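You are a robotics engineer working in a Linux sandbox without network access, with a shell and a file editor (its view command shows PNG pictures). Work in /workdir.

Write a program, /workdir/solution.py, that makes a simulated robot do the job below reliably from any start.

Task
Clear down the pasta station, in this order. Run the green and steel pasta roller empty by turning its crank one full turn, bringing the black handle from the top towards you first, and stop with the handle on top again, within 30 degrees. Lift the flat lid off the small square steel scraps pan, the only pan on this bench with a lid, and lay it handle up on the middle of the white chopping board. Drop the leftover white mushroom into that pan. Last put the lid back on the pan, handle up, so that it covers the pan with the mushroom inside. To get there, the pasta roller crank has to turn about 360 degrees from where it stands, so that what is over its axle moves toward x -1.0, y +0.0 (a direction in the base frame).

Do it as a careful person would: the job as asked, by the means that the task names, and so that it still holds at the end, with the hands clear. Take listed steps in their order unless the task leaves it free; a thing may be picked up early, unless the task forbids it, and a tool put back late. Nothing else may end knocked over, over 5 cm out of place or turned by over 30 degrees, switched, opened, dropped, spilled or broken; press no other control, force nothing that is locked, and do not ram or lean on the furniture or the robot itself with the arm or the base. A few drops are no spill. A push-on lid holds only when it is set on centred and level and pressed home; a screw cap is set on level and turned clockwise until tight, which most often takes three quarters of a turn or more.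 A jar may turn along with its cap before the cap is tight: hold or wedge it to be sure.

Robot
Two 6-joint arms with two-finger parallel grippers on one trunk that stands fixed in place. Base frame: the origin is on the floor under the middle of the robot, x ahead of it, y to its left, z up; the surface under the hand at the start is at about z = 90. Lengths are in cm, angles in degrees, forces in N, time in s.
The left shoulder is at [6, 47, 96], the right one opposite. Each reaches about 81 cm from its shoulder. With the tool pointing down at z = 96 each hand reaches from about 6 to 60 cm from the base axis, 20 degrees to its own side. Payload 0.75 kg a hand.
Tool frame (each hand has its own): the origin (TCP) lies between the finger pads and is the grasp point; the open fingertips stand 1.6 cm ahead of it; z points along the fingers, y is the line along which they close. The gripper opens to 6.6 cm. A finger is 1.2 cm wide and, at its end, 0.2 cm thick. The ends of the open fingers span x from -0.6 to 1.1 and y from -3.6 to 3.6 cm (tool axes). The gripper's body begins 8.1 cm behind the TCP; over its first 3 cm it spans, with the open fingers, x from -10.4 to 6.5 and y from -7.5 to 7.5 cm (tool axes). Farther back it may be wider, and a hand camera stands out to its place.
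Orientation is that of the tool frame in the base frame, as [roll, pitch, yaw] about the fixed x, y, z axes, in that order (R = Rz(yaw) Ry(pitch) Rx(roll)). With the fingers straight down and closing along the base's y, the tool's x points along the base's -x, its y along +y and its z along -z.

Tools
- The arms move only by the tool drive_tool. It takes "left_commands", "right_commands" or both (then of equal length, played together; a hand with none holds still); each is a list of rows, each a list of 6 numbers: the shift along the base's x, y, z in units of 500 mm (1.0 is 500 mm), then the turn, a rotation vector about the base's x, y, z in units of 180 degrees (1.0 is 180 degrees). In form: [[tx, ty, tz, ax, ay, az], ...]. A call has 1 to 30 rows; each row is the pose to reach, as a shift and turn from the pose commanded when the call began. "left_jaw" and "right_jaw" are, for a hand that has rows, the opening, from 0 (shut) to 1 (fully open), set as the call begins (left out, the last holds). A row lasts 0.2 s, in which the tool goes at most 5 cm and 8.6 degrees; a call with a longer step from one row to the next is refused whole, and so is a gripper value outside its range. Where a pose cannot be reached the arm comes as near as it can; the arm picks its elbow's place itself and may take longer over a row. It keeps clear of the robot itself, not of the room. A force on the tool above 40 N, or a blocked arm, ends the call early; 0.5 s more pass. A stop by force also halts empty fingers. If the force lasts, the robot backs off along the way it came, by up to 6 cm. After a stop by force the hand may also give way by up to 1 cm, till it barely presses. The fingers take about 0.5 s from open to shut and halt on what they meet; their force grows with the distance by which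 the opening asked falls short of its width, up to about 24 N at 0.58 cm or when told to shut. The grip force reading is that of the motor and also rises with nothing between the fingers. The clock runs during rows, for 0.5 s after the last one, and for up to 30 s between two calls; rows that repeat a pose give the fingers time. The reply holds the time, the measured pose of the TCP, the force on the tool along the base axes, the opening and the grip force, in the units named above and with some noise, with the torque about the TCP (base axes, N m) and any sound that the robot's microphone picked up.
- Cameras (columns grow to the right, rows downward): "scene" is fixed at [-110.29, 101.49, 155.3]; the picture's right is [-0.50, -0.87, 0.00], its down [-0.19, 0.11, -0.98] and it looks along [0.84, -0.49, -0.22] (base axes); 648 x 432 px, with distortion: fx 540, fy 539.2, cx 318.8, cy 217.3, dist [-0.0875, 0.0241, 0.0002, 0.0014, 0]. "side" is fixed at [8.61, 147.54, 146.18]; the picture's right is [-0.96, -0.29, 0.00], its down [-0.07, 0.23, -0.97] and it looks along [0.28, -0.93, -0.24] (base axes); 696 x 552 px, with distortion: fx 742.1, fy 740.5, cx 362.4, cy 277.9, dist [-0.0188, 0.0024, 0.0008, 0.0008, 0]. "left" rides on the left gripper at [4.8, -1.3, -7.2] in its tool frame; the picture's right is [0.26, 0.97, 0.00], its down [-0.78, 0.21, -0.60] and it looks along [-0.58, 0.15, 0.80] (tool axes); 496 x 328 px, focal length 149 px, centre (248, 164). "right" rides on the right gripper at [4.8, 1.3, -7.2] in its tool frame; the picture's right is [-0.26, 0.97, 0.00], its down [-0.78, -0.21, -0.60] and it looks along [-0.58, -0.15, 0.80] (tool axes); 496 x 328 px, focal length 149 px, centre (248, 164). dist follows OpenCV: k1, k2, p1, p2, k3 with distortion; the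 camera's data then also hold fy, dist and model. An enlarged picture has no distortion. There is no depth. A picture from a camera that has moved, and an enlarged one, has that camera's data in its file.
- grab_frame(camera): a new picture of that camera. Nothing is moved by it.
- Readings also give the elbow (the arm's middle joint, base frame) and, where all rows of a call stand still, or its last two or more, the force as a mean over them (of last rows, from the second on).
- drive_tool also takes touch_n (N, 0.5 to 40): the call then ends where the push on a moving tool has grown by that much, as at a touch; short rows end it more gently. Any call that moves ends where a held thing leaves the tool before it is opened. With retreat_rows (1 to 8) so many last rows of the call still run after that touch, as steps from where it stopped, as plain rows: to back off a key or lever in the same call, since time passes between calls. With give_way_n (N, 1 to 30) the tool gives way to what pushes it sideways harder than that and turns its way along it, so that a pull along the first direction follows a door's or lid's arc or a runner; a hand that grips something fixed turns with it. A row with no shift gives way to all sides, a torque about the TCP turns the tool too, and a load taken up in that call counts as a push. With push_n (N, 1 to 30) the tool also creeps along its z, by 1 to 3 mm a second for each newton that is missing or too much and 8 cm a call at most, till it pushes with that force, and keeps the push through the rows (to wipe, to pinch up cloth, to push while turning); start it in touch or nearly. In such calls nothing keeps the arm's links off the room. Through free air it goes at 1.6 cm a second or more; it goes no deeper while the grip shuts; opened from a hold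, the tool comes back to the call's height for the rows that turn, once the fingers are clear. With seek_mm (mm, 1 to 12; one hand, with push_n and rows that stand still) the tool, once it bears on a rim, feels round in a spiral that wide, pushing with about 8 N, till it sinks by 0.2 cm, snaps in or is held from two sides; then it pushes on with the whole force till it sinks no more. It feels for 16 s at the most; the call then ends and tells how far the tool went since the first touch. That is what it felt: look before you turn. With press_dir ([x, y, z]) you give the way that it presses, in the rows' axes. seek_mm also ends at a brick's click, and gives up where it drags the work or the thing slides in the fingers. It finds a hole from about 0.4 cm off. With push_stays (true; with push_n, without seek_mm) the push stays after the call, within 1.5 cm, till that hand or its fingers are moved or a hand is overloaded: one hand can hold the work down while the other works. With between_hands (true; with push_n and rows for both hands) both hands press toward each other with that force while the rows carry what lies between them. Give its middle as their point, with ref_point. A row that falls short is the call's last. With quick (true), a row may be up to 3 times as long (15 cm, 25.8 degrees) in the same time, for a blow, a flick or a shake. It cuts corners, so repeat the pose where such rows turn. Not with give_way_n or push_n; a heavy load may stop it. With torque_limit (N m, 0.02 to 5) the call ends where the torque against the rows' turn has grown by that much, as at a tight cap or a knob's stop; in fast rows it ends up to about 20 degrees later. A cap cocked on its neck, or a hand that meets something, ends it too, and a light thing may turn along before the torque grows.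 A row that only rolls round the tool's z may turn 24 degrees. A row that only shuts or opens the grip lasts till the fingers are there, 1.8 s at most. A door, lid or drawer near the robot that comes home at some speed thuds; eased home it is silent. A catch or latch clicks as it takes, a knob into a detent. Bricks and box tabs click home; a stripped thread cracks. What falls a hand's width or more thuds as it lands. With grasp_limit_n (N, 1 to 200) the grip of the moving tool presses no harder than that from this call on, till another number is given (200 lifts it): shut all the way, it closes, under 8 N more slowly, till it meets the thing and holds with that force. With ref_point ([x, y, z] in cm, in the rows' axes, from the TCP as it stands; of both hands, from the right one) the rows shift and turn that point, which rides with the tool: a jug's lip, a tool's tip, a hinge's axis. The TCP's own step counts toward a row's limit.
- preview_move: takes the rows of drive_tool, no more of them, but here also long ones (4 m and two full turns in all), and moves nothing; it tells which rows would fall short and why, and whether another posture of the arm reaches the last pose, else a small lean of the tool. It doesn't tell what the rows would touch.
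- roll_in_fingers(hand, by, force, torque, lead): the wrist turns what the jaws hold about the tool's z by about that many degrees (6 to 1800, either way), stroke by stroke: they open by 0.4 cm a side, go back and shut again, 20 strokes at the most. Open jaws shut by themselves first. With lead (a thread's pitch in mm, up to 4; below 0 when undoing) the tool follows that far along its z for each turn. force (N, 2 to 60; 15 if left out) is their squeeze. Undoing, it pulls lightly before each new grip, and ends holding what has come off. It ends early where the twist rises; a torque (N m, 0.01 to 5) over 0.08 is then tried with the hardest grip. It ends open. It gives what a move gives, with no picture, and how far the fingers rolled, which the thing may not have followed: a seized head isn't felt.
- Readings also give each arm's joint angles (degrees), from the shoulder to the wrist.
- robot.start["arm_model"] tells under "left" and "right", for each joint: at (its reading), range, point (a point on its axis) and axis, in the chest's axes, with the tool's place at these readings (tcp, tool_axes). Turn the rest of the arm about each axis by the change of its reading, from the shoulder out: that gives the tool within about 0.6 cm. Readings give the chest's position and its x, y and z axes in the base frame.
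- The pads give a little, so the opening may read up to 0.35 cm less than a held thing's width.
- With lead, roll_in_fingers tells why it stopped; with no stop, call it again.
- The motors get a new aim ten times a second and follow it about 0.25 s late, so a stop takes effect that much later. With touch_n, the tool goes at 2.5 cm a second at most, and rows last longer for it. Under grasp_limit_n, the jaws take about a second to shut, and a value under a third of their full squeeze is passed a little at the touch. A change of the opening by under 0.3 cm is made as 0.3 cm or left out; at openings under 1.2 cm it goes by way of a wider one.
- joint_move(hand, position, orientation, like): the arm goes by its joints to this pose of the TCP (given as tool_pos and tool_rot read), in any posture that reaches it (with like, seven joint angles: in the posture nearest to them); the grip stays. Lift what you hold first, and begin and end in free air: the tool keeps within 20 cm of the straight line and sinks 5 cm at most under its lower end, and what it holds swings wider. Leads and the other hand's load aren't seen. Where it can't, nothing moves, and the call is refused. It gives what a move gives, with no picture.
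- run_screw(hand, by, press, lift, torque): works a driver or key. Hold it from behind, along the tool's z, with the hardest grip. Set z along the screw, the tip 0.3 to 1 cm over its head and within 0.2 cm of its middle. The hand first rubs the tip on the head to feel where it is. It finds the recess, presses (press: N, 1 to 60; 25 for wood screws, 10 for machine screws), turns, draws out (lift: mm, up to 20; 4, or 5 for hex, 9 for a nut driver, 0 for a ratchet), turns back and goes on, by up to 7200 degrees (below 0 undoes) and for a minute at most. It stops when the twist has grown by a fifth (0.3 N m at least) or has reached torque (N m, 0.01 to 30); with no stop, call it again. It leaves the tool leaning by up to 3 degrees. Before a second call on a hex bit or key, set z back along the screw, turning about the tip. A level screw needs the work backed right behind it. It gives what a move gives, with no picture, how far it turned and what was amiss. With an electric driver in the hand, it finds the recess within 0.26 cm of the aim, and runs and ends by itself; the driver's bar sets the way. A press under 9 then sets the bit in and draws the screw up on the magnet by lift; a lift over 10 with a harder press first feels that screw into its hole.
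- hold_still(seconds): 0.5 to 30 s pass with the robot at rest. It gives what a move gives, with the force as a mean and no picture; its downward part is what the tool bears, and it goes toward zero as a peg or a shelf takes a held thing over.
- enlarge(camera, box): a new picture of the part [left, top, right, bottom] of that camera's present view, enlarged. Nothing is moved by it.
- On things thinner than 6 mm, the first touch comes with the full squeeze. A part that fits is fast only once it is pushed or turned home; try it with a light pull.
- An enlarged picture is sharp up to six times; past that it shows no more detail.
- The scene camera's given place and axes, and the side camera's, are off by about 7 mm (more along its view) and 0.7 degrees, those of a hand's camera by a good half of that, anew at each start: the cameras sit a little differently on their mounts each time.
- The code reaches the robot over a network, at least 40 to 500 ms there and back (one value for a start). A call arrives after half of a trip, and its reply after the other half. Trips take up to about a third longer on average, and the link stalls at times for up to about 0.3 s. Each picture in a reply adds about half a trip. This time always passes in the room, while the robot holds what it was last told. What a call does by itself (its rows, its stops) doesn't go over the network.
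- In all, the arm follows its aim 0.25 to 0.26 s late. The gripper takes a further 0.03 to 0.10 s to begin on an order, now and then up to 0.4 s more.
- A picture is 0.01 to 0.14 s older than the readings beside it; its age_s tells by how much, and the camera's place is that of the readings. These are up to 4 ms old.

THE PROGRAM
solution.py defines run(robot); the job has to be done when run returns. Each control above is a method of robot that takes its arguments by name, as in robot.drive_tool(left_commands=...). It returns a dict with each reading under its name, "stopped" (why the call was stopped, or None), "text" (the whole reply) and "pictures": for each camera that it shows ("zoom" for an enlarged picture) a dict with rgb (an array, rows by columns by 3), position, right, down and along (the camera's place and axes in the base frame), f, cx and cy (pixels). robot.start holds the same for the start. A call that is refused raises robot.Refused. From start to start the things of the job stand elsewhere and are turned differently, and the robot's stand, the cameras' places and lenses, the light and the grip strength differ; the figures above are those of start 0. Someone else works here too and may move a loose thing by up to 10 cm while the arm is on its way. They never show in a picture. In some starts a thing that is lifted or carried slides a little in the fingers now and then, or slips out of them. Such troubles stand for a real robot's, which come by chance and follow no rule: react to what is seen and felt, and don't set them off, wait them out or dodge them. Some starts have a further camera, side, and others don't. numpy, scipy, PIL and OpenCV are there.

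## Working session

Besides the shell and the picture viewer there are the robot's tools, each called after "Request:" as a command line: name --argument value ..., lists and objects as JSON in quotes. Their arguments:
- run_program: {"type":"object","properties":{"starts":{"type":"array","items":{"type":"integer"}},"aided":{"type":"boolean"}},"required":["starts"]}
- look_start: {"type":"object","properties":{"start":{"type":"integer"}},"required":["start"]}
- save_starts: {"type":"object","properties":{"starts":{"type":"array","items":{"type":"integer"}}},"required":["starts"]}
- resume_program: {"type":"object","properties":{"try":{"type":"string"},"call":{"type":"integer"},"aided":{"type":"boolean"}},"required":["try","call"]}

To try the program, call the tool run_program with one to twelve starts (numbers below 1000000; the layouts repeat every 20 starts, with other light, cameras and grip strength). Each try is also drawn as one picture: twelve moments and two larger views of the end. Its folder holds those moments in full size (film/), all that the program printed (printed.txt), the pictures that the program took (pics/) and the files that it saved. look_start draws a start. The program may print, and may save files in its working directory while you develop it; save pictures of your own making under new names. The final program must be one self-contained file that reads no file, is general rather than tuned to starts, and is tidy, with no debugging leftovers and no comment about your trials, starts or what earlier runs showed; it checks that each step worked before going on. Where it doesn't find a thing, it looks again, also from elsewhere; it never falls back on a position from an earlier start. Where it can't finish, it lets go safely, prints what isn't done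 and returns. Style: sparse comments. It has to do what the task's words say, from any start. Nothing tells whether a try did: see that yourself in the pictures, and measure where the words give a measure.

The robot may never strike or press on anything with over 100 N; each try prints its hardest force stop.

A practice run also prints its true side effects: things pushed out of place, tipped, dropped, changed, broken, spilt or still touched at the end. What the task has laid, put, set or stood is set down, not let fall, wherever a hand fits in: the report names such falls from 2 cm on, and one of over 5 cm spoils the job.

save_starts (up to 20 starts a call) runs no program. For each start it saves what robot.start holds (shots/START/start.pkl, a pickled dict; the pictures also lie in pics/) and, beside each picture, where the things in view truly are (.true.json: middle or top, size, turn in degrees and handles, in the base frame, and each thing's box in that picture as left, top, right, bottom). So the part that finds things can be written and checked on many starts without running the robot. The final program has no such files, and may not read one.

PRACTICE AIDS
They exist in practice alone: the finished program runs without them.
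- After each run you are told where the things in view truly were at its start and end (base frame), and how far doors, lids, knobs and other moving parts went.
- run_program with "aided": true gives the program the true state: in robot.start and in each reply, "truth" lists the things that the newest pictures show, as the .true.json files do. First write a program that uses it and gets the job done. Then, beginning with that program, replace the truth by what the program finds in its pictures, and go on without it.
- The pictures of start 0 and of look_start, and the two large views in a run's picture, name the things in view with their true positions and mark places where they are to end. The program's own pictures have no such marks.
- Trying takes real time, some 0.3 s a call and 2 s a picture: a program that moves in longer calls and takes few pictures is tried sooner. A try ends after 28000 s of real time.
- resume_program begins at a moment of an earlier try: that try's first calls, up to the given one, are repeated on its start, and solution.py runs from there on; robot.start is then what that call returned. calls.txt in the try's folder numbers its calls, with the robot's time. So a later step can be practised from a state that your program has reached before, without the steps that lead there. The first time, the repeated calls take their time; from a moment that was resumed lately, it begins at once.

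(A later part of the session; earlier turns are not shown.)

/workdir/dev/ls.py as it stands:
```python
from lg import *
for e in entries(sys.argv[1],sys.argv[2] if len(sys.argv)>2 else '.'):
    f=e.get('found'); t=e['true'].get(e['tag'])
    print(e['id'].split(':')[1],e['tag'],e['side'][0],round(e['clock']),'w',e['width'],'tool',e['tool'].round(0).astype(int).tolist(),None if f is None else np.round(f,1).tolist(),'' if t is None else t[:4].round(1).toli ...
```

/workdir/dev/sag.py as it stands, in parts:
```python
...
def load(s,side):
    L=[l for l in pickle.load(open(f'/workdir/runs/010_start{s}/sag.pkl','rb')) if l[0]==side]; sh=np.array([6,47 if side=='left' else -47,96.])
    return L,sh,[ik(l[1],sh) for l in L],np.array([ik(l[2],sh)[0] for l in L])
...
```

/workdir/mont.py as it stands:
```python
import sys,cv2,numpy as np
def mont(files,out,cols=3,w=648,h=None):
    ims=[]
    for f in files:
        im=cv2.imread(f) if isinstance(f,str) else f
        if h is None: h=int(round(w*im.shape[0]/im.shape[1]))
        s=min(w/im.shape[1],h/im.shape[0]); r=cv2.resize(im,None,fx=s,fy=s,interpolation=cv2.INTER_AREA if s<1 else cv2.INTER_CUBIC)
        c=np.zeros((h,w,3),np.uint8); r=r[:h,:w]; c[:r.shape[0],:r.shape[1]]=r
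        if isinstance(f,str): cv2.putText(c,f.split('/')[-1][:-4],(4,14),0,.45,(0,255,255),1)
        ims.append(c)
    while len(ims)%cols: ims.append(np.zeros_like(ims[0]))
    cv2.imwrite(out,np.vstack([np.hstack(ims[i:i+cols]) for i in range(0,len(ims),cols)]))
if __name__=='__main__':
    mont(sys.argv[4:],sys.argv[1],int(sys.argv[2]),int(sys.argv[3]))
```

Request:
run_program --starts '[52,53,72,73,58,76,41,46,57,64]'

```text
start 52: the program ran to its end; ended at 420 s after 247 calls; force stops 2, the hardest at 40 N; side effects: none; picture: runs/025_start52/film.png
truly, at the start (base frame, cm): pasta roller crank middle [63.5, 41.9, 108.9], turned to 0.0 degrees (shut 0.0, open 360.0); sixth-size lid middle [53.0, 14.0, 98.1], turned 0.0 degrees; white prep board middle [51.0, -15.0, 90.6], turned 90.0 degrees; mushroom middle [39.6, 18.9, 91.5], turned -127.0 degrees; sixth-size pan middle [53.0, 14.0, 93.2], turned 0.0 degrees; ramekin of garlic oil middle [42.0, -63.0, 92.0], turned 0.0 degrees; pizza base middle [49.0, -45.0, 90.3], turned 0.0 degrees; measuring jug middle [48.0, -75.0, 97.2], turned 90.0 degrees
truly, at the end (base frame, cm): pasta roller crank middle [63.5, 41.9, 108.9], turned to 359.8 degrees (shut 0.0, open 360.0); sixth-size lid middle [52.6, 13.6, 98.1], turned 1.0 degrees; white prep board middle [51.0, -15.0, 90.6], turned 90.0 degrees; mushroom middle [54.4, 13.2, 91.9], turned -130.0 degrees; sixth-size pan middle [53.0, 14.0, 93.2], turned 0.0 degrees; pizza base middle [49.0, -45.0, 90.3], turned 0.0 degrees
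truly, parts that move: pasta roller crank turns from 0 (shut) to 360 (open) degrees: 0 at the start, 0 to 359.8 on the way, 359.8 at the end; front pasta roll turns from 0 (shut) to 360 (open) degrees: 0 at the start, -359.8 to 0 on the way, -359.8 at the end; stand mixer speed dial turns from 0 (shut) to 120 (open) degrees: 0 at the start, 0 to 0 on the way, 0 at the end; back pasta roll turns from 0 (shut) to 360 (open) degrees: 0 at the start, 0 to 359.8 on the way, 359.8 at the end; stand mixer head turns from 0 (shut) to 50 (open) degrees: 0 at the start, 0 to 0 on the way, 0 at the end; stand mixer beater turns from 0 (shut) to 180 (open) degrees: 0 at the start, 0 to 0 on the way, 0 at the end
  STOP 135.1 stopped in row 5 (left hand): the force on the tool passed its limit at 40 N (the readings are from after the stop); the commanded pose is now the mea
  STOP 146.1 stopped in row 10 (left hand): the force on the tool passed its limit at 40 N (the readings are from after the stop); the commanded pose is now the me

start 53: the program ran to its end; ended at 402 s after 214 calls; force stops 0; side effects: none; picture: runs/025_start53/film.png
truly, at the start (base frame, cm): pasta roller crank middle [58.5, 46.9, 108.9], turned to 0.0 degrees (shut 0.0, open 360.0); sixth-size lid middle [48.0, 19.0, 98.1], turned 0.0 degrees; white prep board middle [46.0, -10.0, 90.6], turned 90.0 degrees; mushroom middle [41.5, 36.7, 91.5], turned -103.0 degrees; sixth-size pan middle [48.0, 19.0, 93.2], turned 0.0 degrees; ramekin of garlic oil middle [37.0, -58.0, 92.0], turned 0.0 degrees; pizza base middle [44.0, -40.0, 90.3], turned 0.0 degrees; measuring jug middle [43.0, -70.0, 97.2], turned 90.0 degrees; washed lettuce heart middle [67.3, -45.1, 92.4],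 turned 15.0 degrees; third-size pan middle [67.0, -45.0, 93.2], turned 90.0 degrees; washed lettuce heart middle [66.9, -54.1, 92.4], turned 0.0 degrees
truly, at the end (base frame, cm): pasta roller crank middle [58.4, 46.9, 108.9], turned to 360.6 degrees (shut 0.0, open 360.0); sixth-size lid middle [47.9, 18.7, 98.1], turned 0.0 degrees; white prep board middle [46.0, -10.0, 90.6], turned 90.0 degrees; sixth-size pan middle [48.0, 19.0, 93.2], turned 0.0 degrees; pizza base middle [44.0, -40.0, 90.3], turned 0.0 degrees
truly, parts that move: pasta roller crank turns from 0 (shut) to 360 (open) degrees: 0 at the start, 0 to 360.6 on the way, 360.6 at the end; front pasta roll turns from 0 (shut) to 360 (open) degrees: 0 at the start, -360.6 to 0 on the way, -360.6 at the end; back pasta roll turns from 0 (shut) to 360 (open) degrees: 0 at the start, 0 to 360.6 on the way, 360.6 at the end; stand mixer speed dial turns from 0 (shut) to 120 (open) degrees: 0 at the start, 0 to 0 on the way, 0 at the end; stand mixer head turns from 0 (shut) to 50 (open) degrees: 0 at the start, 0 to 0 on the way, 0 at the end; stand mixer beater turns from 0 (shut) to 180 (open) degrees: 0 at the start, 0 to 0 on the way, 0 at the end; bakery bench fourth drawer slides from 0 (shut) to 361 (open) mm: 0 at the start, 0 to 0 on the way, 0 at the end
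  5 mushroom l not seen
  6 mushroom l not seen

start 72: the program ran to its end; ended at 444 s after 233 calls; force stops 0; side effects: none; picture: runs/025_start72/film.png
truly, at the start (base frame, cm): pasta roller crank middle [63.5, 41.9, 108.9], turned to 0.0 degrees (shut 0.0, open 360.0); sixth-size lid middle [53.0, 14.0, 98.1], turned 0.0 degrees; white prep board middle [51.0, -15.0, 90.6], turned 90.0 degrees; mushroom middle [39.6, 18.9, 91.5], turned -127.0 degrees; sixth-size pan middle [53.0, 14.0, 93.2], turned 0.0 degrees; ramekin of garlic oil middle [42.0, -63.0, 92.0], turned 0.0 degrees; pizza base middle [49.0, -45.0, 90.3], turned 0.0 degrees; measuring jug middle [48.0, -75.0, 97.2], turned 90.0 degrees
truly, at the end (base frame, cm): pasta roller crank middle [63.4, 41.9, 108.9], turned to 360.4 degrees (shut 0.0, open 360.0); sixth-size lid middle [52.8, 14.2, 98.1], turned 2.0 degrees; white prep board middle [51.0, -15.0, 90.6], turned 90.0 degrees; mushroom middle [54.8, 14.3, 91.9], turned -120.0 degrees; sixth-size pan middle [53.0, 14.0, 93.2], turned 0.0 degrees; pizza base middle [49.0, -45.0, 90.3], turned 0.0 degrees
truly, parts that move: pasta roller crank turns from 0 (shut) to 360 (open) degrees: 0 at the start, 0 to 360.4 on the way, 360.4 at the end; front pasta roll turns from 0 (shut) to 360 (open) degrees: 0 at the start, -360.4 to 0 on the way, -360.4 at the end; stand mixer speed dial turns from 0 (shut) to 120 (open) degrees: 0 at the start, 0 to 0 on the way, 0 at the end; back pasta roll turns from 0 (shut) to 360 (open) degrees: 0 at the start, 0 to 360.4 on the way, 360.4 at the end; stand mixer head turns from 0 (shut) to 50 (open) degrees: 0 at the start, 0 to 0 on the way, 0 at the end; stand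 mixer beater turns from 0 (shut) to 180 (open) degrees: 0 at the start, 0 to 0 on the way, 0 at the end

start 73: the program ran to its end; ended at 461 s after 214 calls; force stops 0; side effects: none; picture: runs/025_start73/film.png
truly, at the start (base frame, cm): pasta roller crank middle [58.5, 46.9, 108.9], turned to 0.0 degrees (shut 0.0, open 360.0); sixth-size lid middle [48.0, 19.0, 98.1], turned 0.0 degrees; white prep board middle [46.0, -10.0, 90.6], turned 90.0 degrees; mushroom middle [41.5, 36.7, 91.5], turned -103.0 degrees; sixth-size pan middle [48.0, 19.0, 93.2], turned 0.0 degrees; ramekin of garlic oil middle [37.0, -58.0, 92.0], turned 0.0 degrees; pizza base middle [44.0, -40.0, 90.3], turned 0.0 degrees; measuring jug middle [43.0, -70.0, 97.2], turned 90.0 degrees; washed lettuce heart middle [67.3, -45.1, 92.4], turned 15.0 degrees; third-size pan middle [67.0, -45.0, 93.2], turned 90.0 degrees; washed lettuce heart middle [66.9, -54.1, 92.4], turned 0.0 degrees
truly, at the end (base frame, cm): pasta roller crank middle [58.3, 46.9, 108.9], turned to 361.7 degrees (shut 0.0, open 360.0); sixth-size lid middle [47.9, 19.0, 98.1], turned 2.0 degrees; white prep board middle [46.0, -10.0, 90.6], turned 90.0 degrees; mushroom middle [48.4, 19.2, 91.9], turned -103.0 degrees; sixth-size pan middle [48.0, 19.0, 93.2], turned 0.0 degrees; pizza base middle [44.0, -40.0, 90.3], turned 0.0 degrees
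truly, parts that move: pasta roller crank turns from 0 (shut) to 360 (open) degrees: 0 at the start, 0 to 361.7 on the way, 361.7 at the end; front pasta roll turns from 0 (shut) to 360 (open) degrees: 0 at the start, -361.7 to 0 on the way, -361.7 at the end; back pasta roll turns from 0 (shut) to 360 (open) degrees: 0 at the start, 0 to 361.7 on the way, 361.7 at the end; stand mixer speed dial turns from 0 (shut) to 120 (open) degrees: 0 at the start, 0 to 0 on the way, 0 at the end; stand mixer head turns from 0 (shut) to 50 (open) degrees: 0 at the start, 0 to 0 on the way, 0 at the end; stand mixer beater turns from 0 (shut) to 180 (open) degrees: 0 at the start, 0 to 0 on the way, 0 at the end
  5 mushroom l not seen
  6 mushroom l not seen

start 58: the program ran to its end; ended at 403 s after 236 calls; force stops 1, the hardest at 40 N; side effects: none; picture: runs/025_start58/film.png
truly, at the start (base frame, cm): pasta roller crank middle [63.5, 41.9, 108.9], turned to 0.0 degrees (shut 0.0, open 360.0); sixth-size lid middle [53.0, 14.0, 98.1], turned 0.0 degrees; white prep board middle [51.0, -15.0, 90.6], turned 90.0 degrees; mushroom middle [44.7, 39.7, 91.5], turned 83.0 degrees; sixth-size pan middle [53.0, 14.0, 93.2], turned 0.0 degrees; ramekin of garlic oil middle [42.0, -63.0, 92.0], turned 0.0 degrees; pizza base middle [49.0, -45.0, 90.3], turned 0.0 degrees; measuring jug middle [48.0, -75.0, 97.2], turned 90.0 degrees
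truly, at the end (base frame, cm): pasta roller crank middle [63.6, 41.9, 108.9], turned to 359.2 degrees (shut 0.0, open 360.0); sixth-size lid middle [52.9, 14.1, 98.1], turned 1.0 degrees; white prep board middle [51.0, -15.0, 90.6], turned 90.0 degrees; mushroom middle [54.5, 14.1, 91.9], turned 86.0 degrees; sixth-size pan middle [53.0, 14.0, 93.2], turned 0.0 degrees; pizza base middle [49.0, -45.0, 90.3], turned 0.0 degrees
truly, parts that move: pasta roller crank turns from 0 (shut) to 360 (open) degrees: 0 at the start, -0.1 to 359.2 on the way, 359.2 at the end; front pasta roll turns from 0 (shut) to 360 (open) degrees: 0 at the start, -359.2 to 0.1 on the way, -359.2 at the end; stand mixer speed dial turns from 0 (shut) to 120 (open) degrees: 0 at the start, 0 to 0 on the way, 0 at the end; back pasta roll turns from 0 (shut) to 360 (open) degrees: 0 at the start, -0.1 to 359.2 on the way, 359.2 at the end; stand mixer head turns from 0 (shut) to 50 (open) degrees: 0 at the start, 0 to 0 on the way, 0 at the end; stand mixer beater turns from 0 (shut) to 180 (open) degrees: 0 at the start, 0 to 0 on the way, 0 at the end
  STOP 130.6 stopped in row 8 (left hand): the force on the tool passed its limit at 40 N (the readings are from after the stop); the commanded pose is now the mea
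  26 held 0.52 [ 0.1  0.2 -0.1  1.4  2.8  7.3]

start 76: the program ran to its end; ended at 440 s after 255 calls; force stops 0; side effects: none; picture: runs/025_start76/film.png
truly, at the start (base frame, cm): pasta roller crank middle [58.5, 36.9, 108.9], turned to 0.0 degrees (shut 0.0, open 360.0); sixth-size lid middle [48.0, 9.0, 98.1], turned 0.0 degrees; white prep board middle [46.0, -20.0, 90.6], turned 90.0 degrees; mushroom middle [35.5, 29.4, 91.5], turned -173.0 degrees; sixth-size pan middle [48.0, 9.0, 93.2], turned 0.0 degrees; pizza base middle [44.0, -50.0, 90.3], turned 0.0 degrees; ramekin of garlic oil middle [37.0, -68.0, 92.0], turned 0.0 degrees; front pasta roll middle [54.3, 52.0, 101.5], turned to 0.0 degrees (shut 0.0, open 360.0); measuring jug middle [43.0, -80.0, 97.2], turned 90.0 degrees; back pasta roll middle [58.5, 52.0, 101.5], turned to 0.0 degrees (shut 0.0, open 360.0); washed lettuce heart middle [67.2, -46.0, 92.4], turned 30.0 degrees; washed lettuce heart middle [67.3, -55.1, 92.4], turned 15.0 degrees; third-size pan middle [67.0, -55.0, 93.2], turned 90.0 degrees
truly, at the end (base frame, cm): pasta roller crank middle [58.4, 36.9, 108.9], turned to 360.7 degrees (shut 0.0, open 360.0); sixth-size lid middle [47.9, 8.9, 98.1], turned 0.0 degrees; white prep board middle [46.0, -20.0, 90.6], turned 90.0 degrees; mushroom middle [49.3, 8.3, 91.9], turned 178.0 degrees; sixth-size pan middle [48.0, 9.0, 93.2], turned 0.0 degrees; front pasta roll middle [54.3, 52.0, 101.5], turned to -360.7 degrees (shut 0.0, open 360.0); pizza base middle [44.0, -50.0, 90.3], turned 0.0 degrees
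truly, parts that move: pasta roller crank turns from 0 (shut) to 360 (open) degrees: 0 at the start, -1.8 to 360.7 on the way, 360.7 at the end; front pasta roll turns from 0 (shut) to 360 (open) degrees: 0 at the start, -360.7 to 1.8 on the way, -360.7 at the end; back pasta roll turns from 0 (shut) to 360 (open) degrees: 0 at the start, -1.8 to 360.7 on the way, 360.7 at the end; stand mixer speed dial turns from 0 (shut) to 120 (open) degrees: 0 at the start, 0 to 0 on the way, 0 at the end; stand mixer head turns from 0 (shut) to 50 (open) degrees: 0 at the start, 0 to 0 on the way, 0 at the end; stand mixer beater turns from 0 (shut) to 180 (open) degrees: 0 at the start, 0 to 0 on the way, 0 at the end
  5 mushroom l not seen
  6 mushroom l not seen
  24 mushroom l not seen
  25 mushroom l now [35.3 29.  90.   0.   0.   0. ] 2
  26 mushroom l not seen
  27 mushroom l not seen
  28 mushroom l now [35.4 29.7 90.   0.   0.   0. ] 2

start 41: the program ran to its end; ended at 332 s after 175 calls; force stops 0; side effects: none; picture: runs/025_start41/film.png
truly, at the start (base frame, cm): pasta roller crank middle [58.5, 31.9, 108.9], turned to 0.0 degrees (shut 0.0, open 360.0); sixth-size lid middle [48.0, 4.0, 98.1], turned 0.0 degrees; white prep board middle [46.0, -25.0, 90.6], turned 90.0 degrees; mushroom middle [33.3, 22.3, 91.5], turned 82.0 degrees; sixth-size pan middle [48.0, 4.0, 93.2], turned 0.0 degrees; pizza base middle [44.0, -55.0, 90.3], turned 0.0 degrees; ramekin of garlic oil middle [37.0, -73.0, 92.0], turned 0.0 degrees; front pasta roll middle [54.3, 47.0, 101.5], turned to 0.0 degrees (shut 0.0, open 360.0); washed lettuce heart middle [67.2, -51.0, 92.4], turned 30.0 degrees
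truly, at the end (base frame, cm): pasta roller crank middle [58.5, 31.9, 108.9], turned to 360.0 degrees (shut 0.0, open 360.0); sixth-size lid middle [47.7, 3.8, 98.1], turned 0.0 degrees; white prep board middle [46.0, -25.0, 90.6], turned 90.0 degrees; mushroom middle [49.8, 2.5, 91.9], turned 74.0 degrees; sixth-size pan middle [48.0, 4.0, 93.2], turned 0.0 degrees; front pasta roll middle [54.3, 47.0, 101.5], turned to -360.0 degrees (shut 0.0, open 360.0); back pasta roll middle [58.5, 47.0, 101.5], turned to 360.0 degrees (shut 0.0, open 360.0)
truly, parts that move: pasta roller crank turns from 0 (shut) to 360 (open) degrees: 0 at the start, -0.7 to 360 on the way, 360 at the end; front pasta roll turns from 0 (shut) to 360 (open) degrees: 0 at the start, -360 to 0.7 on the way, -360 at the end; back pasta roll turns from 0 (shut) to 360 (open) degrees: 0 at the start, -0.7 to 360 on the way, 360 at the end; stand mixer speed dial turns from 0 (shut) to 120 (open) degrees: 0 at the start, 0 to 0 on the way, 0 at the end; stand mixer head turns from 0 (shut) to 50 (open) degrees: 0 at the start, 0 to 0 on the way, 0 at the end; stand mixer beater turns from 0 (shut) to 180 (open) degrees: 0 at the start, 0 to 0 on the way, 0 at the end
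  5 mushroom l not seen
  6 mushroom l not seen

start 46: the program ran to its end; ended at 301 s after 173 calls; force stops 0; side effects: none; picture: runs/025_start46/film.png
truly, at the start (base frame, cm): pasta roller crank middle [58.5, 31.9, 108.9], turned to 0.0 degrees (shut 0.0, open 360.0); sixth-size lid middle [48.0, 4.0, 98.1], turned 0.0 degrees; white prep board middle [46.0, -25.0, 90.6], turned 90.0 degrees; mushroom middle [47.0, 25.1, 91.5], turned 43.0 degrees; sixth-size pan middle [48.0, 4.0, 93.2], turned 0.0 degrees; pizza base middle [44.0, -55.0, 90.3], turned 0.0 degrees; ramekin of garlic oil middle [37.0, -73.0, 92.0], turned 0.0 degrees; front pasta roll middle [54.3, 47.0, 101.5], turned to 0.0 degrees (shut 0.0, open 360.0); washed lettuce heart middle [67.2, -51.0, 92.4], turned 30.0 degrees
truly, at the end (base frame, cm): pasta roller crank middle [58.6, 31.9, 108.9], turned to 359.3 degrees (shut 0.0, open 360.0); sixth-size lid middle [47.4, 3.7, 98.1], turned -1.0 degrees; white prep board middle [46.0, -25.0, 90.6], turned 90.0 degrees; mushroom middle [49.6, 3.0, 91.9], turned 29.0 degrees; sixth-size pan middle [48.0, 4.0, 93.2], turned 0.0 degrees; front pasta roll middle [54.3, 47.0, 101.5], turned to -359.3 degrees (shut 0.0, open 360.0); back pasta roll middle [58.5, 47.0, 101.5], turned to 359.3 degrees (shut 0.0, open 360.0)
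truly, parts that move: pasta roller crank turns from 0 (shut) to 360 (open) degrees: 0 at the start, -1 to 359.3 on the way, 359.3 at the end; front pasta roll turns from 0 (shut) to 360 (open) degrees: 0 at the start, -359.3 to 1 on the way, -359.3 at the end; back pasta roll turns from 0 (shut) to 360 (open) degrees: 0 at the start, -1 to 359.3 on the way, 359.3 at the end; stand mixer speed dial turns from 0 (shut) to 120 (open) degrees: 0 at the start, 0 to 0 on the way, 0 at the end; stand mixer head turns from 0 (shut) to 50 (open) degrees: 0 at the start, 0 to 0 on the way, 0 at the end; stand mixer beater turns from 0 (shut) to 180 (open) degrees: 0 at the start, 0 to 0 on the way, 0 at the end

start 57: the program ran to its end; ended at 416 s after 222 calls; force stops 0; side effects: none; picture: runs/025_start57/film.png
truly, at the start (base frame, cm): pasta roller crank middle [58.5, 41.9, 108.9], turned to 0.0 degrees (shut 0.0, open 360.0); sixth-size lid middle [48.0, 14.0, 98.1], turned 0.0 degrees; white prep board middle [46.0, -15.0, 90.6], turned 90.0 degrees; mushroom middle [30.7, 29.6, 91.5], turned -117.0 degrees; sixth-size pan middle [48.0, 14.0, 93.2], turned 0.0 degrees; pizza base middle [44.0, -45.0, 90.3], turned 0.0 degrees; ramekin of garlic oil middle [37.0, -63.0, 92.0], turned 0.0 degrees; measuring jug middle [43.0, -75.0, 97.2], turned 90.0 degrees; front pasta roll middle [54.3, 57.0, 101.5], turned to 0.0 degrees (shut 0.0, open 360.0); washed lettuce heart middle [67.3, -50.1, 92.4], turned 15.0 degrees; third-size pan middle [67.0, -50.0, 93.2], turned 90.0 degrees; washed lettuce heart middle [67.2, -41.0, 92.4], turned 30.0 degrees
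truly, at the end (base frame, cm): pasta roller crank middle [58.4, 41.9, 108.9], turned to 360.8 degrees (shut 0.0, open 360.0); sixth-size lid middle [47.5, 14.0, 98.1], turned 2.0 degrees; white prep board middle [46.0, -15.0, 90.6], turned 90.0 degrees; mushroom middle [49.0, 13.4, 91.9], turned -115.0 degrees; sixth-size pan middle [48.0, 14.0, 93.2], turned 0.0 degrees; pizza base middle [44.0, -45.0, 90.3], turned 0.0 degrees; front pasta roll middle [54.3, 57.0, 101.5], turned to -360.8 degrees (shut 0.0, open 360.0)
truly, parts that move: pasta roller crank turns from 0 (shut) to 360 (open) degrees: 0 at the start, -0.1 to 360.8 on the way, 360.8 at the end; front pasta roll turns from 0 (shut) to 360 (open) degrees: 0 at the start, -360.8 to 0.1 on the way, -360.8 at the end; back pasta roll turns from 0 (shut) to 360 (open) degrees: 0 at the start, -0.1 to 360.8 on the way, 360.8 at the end; stand mixer speed dial turns from 0 (shut) to 120 (open) degrees: 0 at the start, 0 to 0 on the way, 0 at the end; stand mixer head turns from 0 (shut) to 50 (open) degrees: 0 at the start, 0 to 0 on the way, 0 at the end; stand mixer beater turns from 0 (shut) to 180 (open) degrees: 0 at the start, 0 to 0 on the way, 0 at the end
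  2 lid l now [48.1 13.7 96.8  0.4 -0.   0. ] 3
  4 mushroom l not seen
  5 mushroom l not seen
  6 mushroom l not seen
  28 lid r now [45.8 -4.7 91.1 -0.9  0.  -0. ] 2

start 64: the program ran to its end; ended at 481 s after 241 calls; force stops 1, the hardest at 40 N; side effects: none; picture: runs/025_start64/film.png
truly, at the start (base frame, cm): pasta roller crank middle [68.5, 46.9, 108.9], turned to 0.0 degrees (shut 0.0, open 360.0); sixth-size lid middle [58.0, 19.0, 98.1], turned 0.0 degrees; white prep board middle [56.0, -10.0, 90.6], turned 90.0 degrees; mushroom middle [55.2, 41.4, 91.5], turned 96.0 degrees; sixth-size pan middle [58.0, 19.0, 93.2], turned 0.0 degrees; ramekin of garlic oil middle [47.0, -58.0, 92.0], turned 0.0 degrees; pizza base middle [54.0, -40.0, 90.3], turned 0.0 degrees; measuring jug middle [53.0, -70.0, 97.2], turned 90.0 degrees
truly, at the end (base frame, cm): pasta roller crank middle [68.3, 46.9, 108.9], turned to 361.4 degrees (shut 0.0, open 360.0); sixth-size lid middle [58.1, 19.0, 98.1], turned 1.0 degrees; white prep board middle [56.0, -10.0, 90.6], turned 90.0 degrees; mushroom middle [59.6, 19.3, 91.9], turned 92.0 degrees; sixth-size pan middle [58.0, 19.0, 93.2], turned 0.0 degrees
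truly, parts that move: pasta roller crank turns from 0 (shut) to 360 (open) degrees: 0 at the start, 0 to 361.4 on the way, 361.4 at the end; front pasta roll turns from 0 (shut) to 360 (open) degrees: 0 at the start, -361.4 to 0 on the way, -361.4 at the end; back pasta roll turns from 0 (shut) to 360 (open) degrees: 0 at the start, 0 to 361.4 on the way, 361.4 at the end; stand mixer speed dial turns from 0 (shut) to 120 (open) degrees: 0 at the start, 0 to 0 on the way, 0 at the end; stand mixer head turns from 0 (shut) to 50 (open) degrees: 0 at the start, 0 to 0 on the way, 0 at the end; stand mixer beater turns from 0 (shut) to 180 (open) degrees: 0 at the start, 0 to 0 on the way, 0 at the end
  STOP 176.8 stopped in row 9 (left hand): the force on the tool passed its limit at 40 N (the readings are from after the stop); the commanded pose is now the mea
  miss left 237.0 [ 0.   0.1  1.3  1.1  0.2 -0.6]
```

```bash
cd /workdir/dev && python ls.py 025_start76 | cut -c1-150 | sed -n 14,45p; cat > t20.py <<'EOF'
from lg import *
for d in sorted(glob.glob('/workdir/runs/'+sys.argv[1])):
    L=pickle.load(open(d+'/log.pkl','rb')); out=[]
    for a,b in zip(L,L[1:]):
        if a['tag']=='board' and b['tag']=='lid' and b['found'] is not None and a['clock']>100: out.append((b['found']-a['found'])[:3].round(1).tolist())
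    H=[(e['width'],round(e['found'][0],1),round(e['found'][5]-e['hold'][5])) for e in L if e['tag']=='held']
    print(d[-11:],out,H)
EOF
python t20.py '025*'
```

```text
13 lid l 180 w 6.58 tool [37, 8, 107, -8, 6, -56] [48.0, 8.6, 96.7, -0.0, 0.0, 0.0] 
14 lid l 184 w 6.58 tool [43, 8, 102, -9, 5, -56] [48.3, 8.6, 96.9, -0.3, 0.0, 0.0] 
15 held l 202 w 0.7 tool [42, -11, 103, -68, -50, -27] [-0.5, -0.1, 2.4, -8.8, 5.8, -56.5] 
16 lid r 226 w 6.6 tool [44, -20, 104, 108, 36, 12] [41.6, -11.2, 91.3, 103.6, 0.0, -0.0] 
17 lid r 230 w 6.6 tool [42, -15, 98, 107, 36, 10] [41.8, -11.1, 91.3, 101.9, -0.0, 0.0] 
18 held r 250 w 0.53 tool [46, -20, 98, 0, -1, -37] [-0.6, -0.0, 2.4, -0.4, -0.4, -38.2] 
19 board r 262 w 6.6 tool [24, -27, 122, 21, 14, -33] [46.2, -20.1, 90.7, -0.2, -0.0, 0.0] 
20 lid r 262 w 6.6 tool [24, -27, 122, 21, 14, -33] [46.3, -19.7, 90.7, -0.7, 0.0, -0.0] 
21 mushroom l 269 w 6.6 tool [32, 32, 104, -28, -10, -17] [35.2, 29.3, 90.0, 0.0, 0.0, 0.0] 
22 mushroom l 272 w 6.6 tool [34, 30, 96, -28, -10, -17] [35.1, 29.3, 90.0, 0.0, 0.0, 0.0] 
23 pan l 294 w 6.6 tool [44, 12, 112, -41, -14, -15] [48.0, 8.8, 96.7, 0.1, -0.0, 0.0] 
24 mushroom l 294 w 6.6 tool [44, 12, 112, -41, -14, -15] None 
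25 mushroom l 299 w 6.6 tool [22, 34, 122, -8, -6, -35] [35.3, 29.0, 90.0, 0.0, 0.0, 0.0] 
26 mushroom l 302 w 6.6 tool [26, 52, 127, -20, -23, -44] None 
27 mushroom l 306 w 6.6 tool [26, 32, 127, -1, 0, -50] None 
28 mushroom l 310 w 6.6 tool [22, 42, 122, -42, -31, -28] [35.4, 29.7, 90.0, 0.0, 0.0, 0.0] 
29 mushroom l 314 w 6.6 tool [31, 32, 104, -29, -10, -18] [35.2, 29.3, 90.0, 0.0, 0.0, 0.0] 
30 mushroom l 318 w 6.6 tool [34, 30, 96, -29, -10, -17] [35.1, 29.3, 90.0, 0.0, 0.0, 0.0] 
31 pan l 331 w 3.92 tool [48, 9, 102, -30, -15, -30] [48.1, 8.8, 96.6, 0.4, -0.0, 0.0] 
32 pan l 341 w 6.6 tool [44, 13, 111, -41, -14, -15] [48.0, 8.8, 96.7, 0.2, -0.0, 0.0] 
33 mushroom l 341 w 6.6 tool [44, 13, 111, -41, -14, -15] [49.4, 7.9, 90.0, 0.0, 0.0, 0.0] 
34 lid r 351 w 6.6 tool [38, -20, 104, -1, -1, -38] [46.1, -20.0, 91.2, -0.8, -0.0, -0.0] 
35 lid r 355 w 6.6 tool [43, -20, 98, -1, -1, -37] [45.9, -19.9, 91.3, -0.1, -0.0, -0.0] 
36 held r 375 w 0.53 tool [43, -13, 98, 108, 36, 11] [-0.3, -0.0, 2.4, -0.2, -0.0, -37.2] 
37 pan l 395 w 6.6 tool [44, 13, 112, -41, -14, -15] [48.0, 8.8, 96.7, 0.2, -0.0, 0.0] 
38 lid l 402 w 6.6 tool [38, -1, 101, -68, -51, -27] [42.8, -13.0, 91.7, -75.2, 0.0, -0.0] 
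39 lid l 406 w 6.6 tool [41, -9, 97, -68, -51, -28] [42.6, -13.0, 91.8, -75.4, 0.0, -0.0] 
40 held l 422 w 0.55 tool [48, 9, 103, -8, 6, -55] [-0.6, 0.0, 2.1, -7.7, 4.9, -55.4] 
41 lid l 435 w 6.6 tool [44, 13, 112, -41, -14, -15] [48.2, 8.5, 96.6, 0.1, 0.0, 0.0] 
025_start41 [[-0.3, -0.0, 0.1]] [(0.7, np.float64(-1.2), 3), (0.54, np.float64(-0.4), 1)]
025_start46 [[0.1, 0.1, 0.1]] [(0.56, np.float64(-0.5), 0), (0.64, np.float64(-0.9), 0)]
025_start52 [[0.5, 0.6, -0.2]] [(0.53, np.float64(-0.4), 0), (0.57, np.float64(-0.5), 0), (0.55, np.float64(-0.4), 1), (0.69, np.float64(-0.6), 0)]
025_start53 [[0.7, -0.1, -0.1]] [(0.68, np.float64(-0.4), 0), (0.57, np.float64(-0.4), 0), (0.53, np.float64(-0.5), -1), (0.53, np.float64(-0.4), 1)]
025_start57 [[0.1, 0.4, -0.1]] [(0.7, np.float64(-0.4), 1), (0.65, np.float64(-0.5), 0), (0.53, np.float64(-0.2), 6), (0.7, np.float64(-0.6), 0)]
025_start58 [[0.7, 0.1, 0.1]] [(0.68, np.float64(-0.5), 0), (0.68, np.float64(-0.7), 0), (0.52, np.float64(-0.4), 8), (0.68, np.float64(-0.5), 1)]
025_start64 [[-0.3, 0.1, 0.3]] [(0.53, np.float64(-0.8), 1), (0.7, np.float64(-0.9), 0), (0.68, np.float64(-0.3), 1), (0.7, np.float64(-0.6), 1)]
025_start72 [[0.5, 0.6, 0.0]] [(0.7, np.float64(-0.4), 1), (0.53, np.float64(-0.4), -1), (0.55, np.float64(-0.5), 0), (0.68, np.float64(-0.3), 0)]
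025_start73 [[0.6, 0.2, -0.1]] [(0.55, np.float64(-0.5), 0), (0.67, np.float64(-0.4), 0), (0.55, np.float64(-0.5), 0), (0.67, np.float64(-0.2), 0)]
025_start76 [[0.1, 0.4, -0.0]] [(0.7, np.float64(-0.5), -1), (0.53, np.float64(-0.6), -1), (0.53, np.float64(-0.3), 0), (0.55, np.float64(-0.6), 0)]
```

View /workdir/runs/025_start76/film.png

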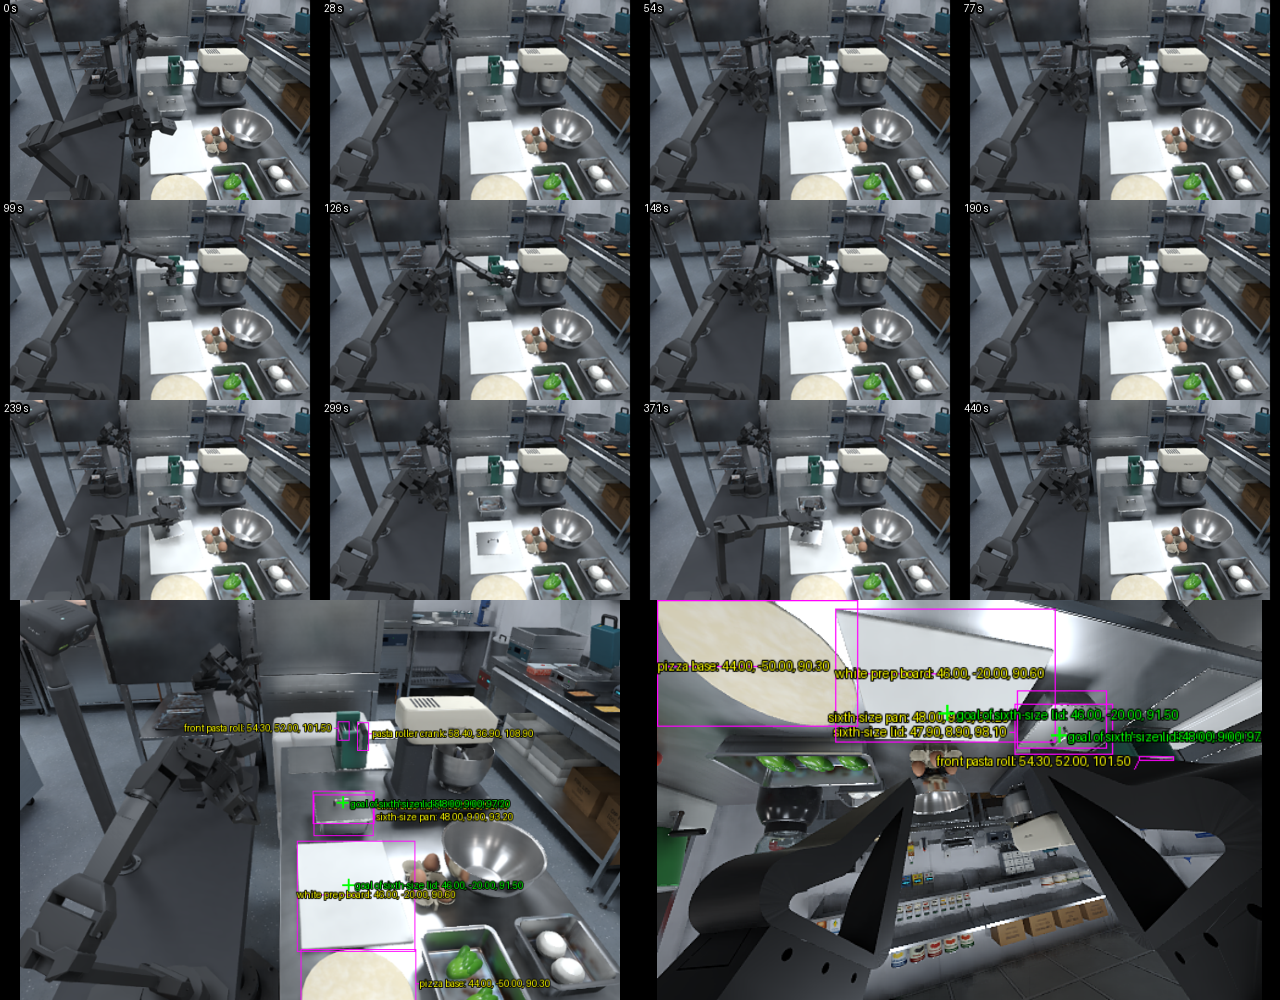

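```bash
cd /workdir && awk '$0 ~ / (27[0-9]|28[0-9]|31[89]|32[0-9])\.[0-9]/' runs/025_start76/calls.txt | cut -c1-220 | head -40; head -3 runs/025_start76/calls.txt | cut -c1-200; python - <<'EOF'
import pickle,numpy as np
np.set_printoptions(suppress=True,precision=2)
for m in pickle.load(open('/workdir/runs/025_start76/moves.pkl','rb')):
    if 268<m[1]<335: print(m[0],m[1],m[2],m[3],round(m[4],1),m[5])
EOF
```

```text
157 271.1 s drive_tool
158 272.1 s drive_tool
159 272.2 s grab_frame
160 272.4 s enlarge
161 273.9 s drive_tool
162 275.0 s drive_tool
163 281.5 s drive_tool
164 287.4 s drive_tool
165 289.0 s drive_tool
189 319.4 s drive_tool
190 320.6 s drive_tool
191 321.6 s drive_tool
192 324.8 s drive_tool
1 3.8 s drive_tool
2 6.8 s drive_tool
3 6.8 s grab_frame
left 268.9 False True 12.7 [-0.23  0.26  0.24  0.29 -0.53  0.44]
left 271.1 False True 9.6 [-0.31  0.24  0.2   0.01 -0.25  0.16]
left 272.1 False True 9.6 [-0.03 -0.05 -0.02 -0.01 -0.36  0.21]
left 273.9 False True 9.0 [-0.17 -0.02 -0.14 -0.27 -0.47  0.26]
left 275.0 False True 8.7 [-0.14  0.01  0.1  -0.35 -0.59  0.23]
left 287.4 False True 6.2 [ 0.   -0.01 -0.06 -0.33 -0.31  0.28]
left 290.0 False True 6.0 [ 0.02 -0.05 -0.34 -0.21 -0.38  0.19]
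left 293.8 False True 1.6 [-0.17  0.15  0.01 -0.2  -0.85  0.28]
left 299.1 False True 1.6 [-0.06 -0.08  0.3  -0.   -0.25 -0.26]
left 302.3 False True 6.4 [-0.06  0.39  0.17  0.77 -0.89 -0.29]
left 305.7 False True 6.4 [-0.14 -0.11  0.02 -0.59 -0.17 -0.11]
left 310.4 False True 7.4 [-0.12  0.3   0.15  0.52 -1.08  0.2 ]
left 314.5 False True 7.4 [-0.3   0.27  0.14 -0.31 -0.44 -0.13]
left 316.7 False True 9.6 [-0.22  0.42  0.01 -0.4  -0.34  0.18]
left 317.6 False True 9.6 [-0.15  0.02  0.05 -0.38 -0.38  0.05]
left 319.4 False True 9.0 [-0.11 -0.07  0.05 -0.02 -0.24  0.23]
left 320.6 False True 8.7 [-0.21 -0.09  0.11 -0.2  -0.31  0.17]
left 321.6 False True 8.7 [-0.04 -0.07  0.11  0.39 -0.44 -0.14]
left 330.8 True True 6.5 [ 0.06  0.04 -0.12 -0.21 -0.27  0.14]
left 334.1 True True 7.6 [-0.03 -0.15 -0.06 -0.47 -0.54  0.33]
```

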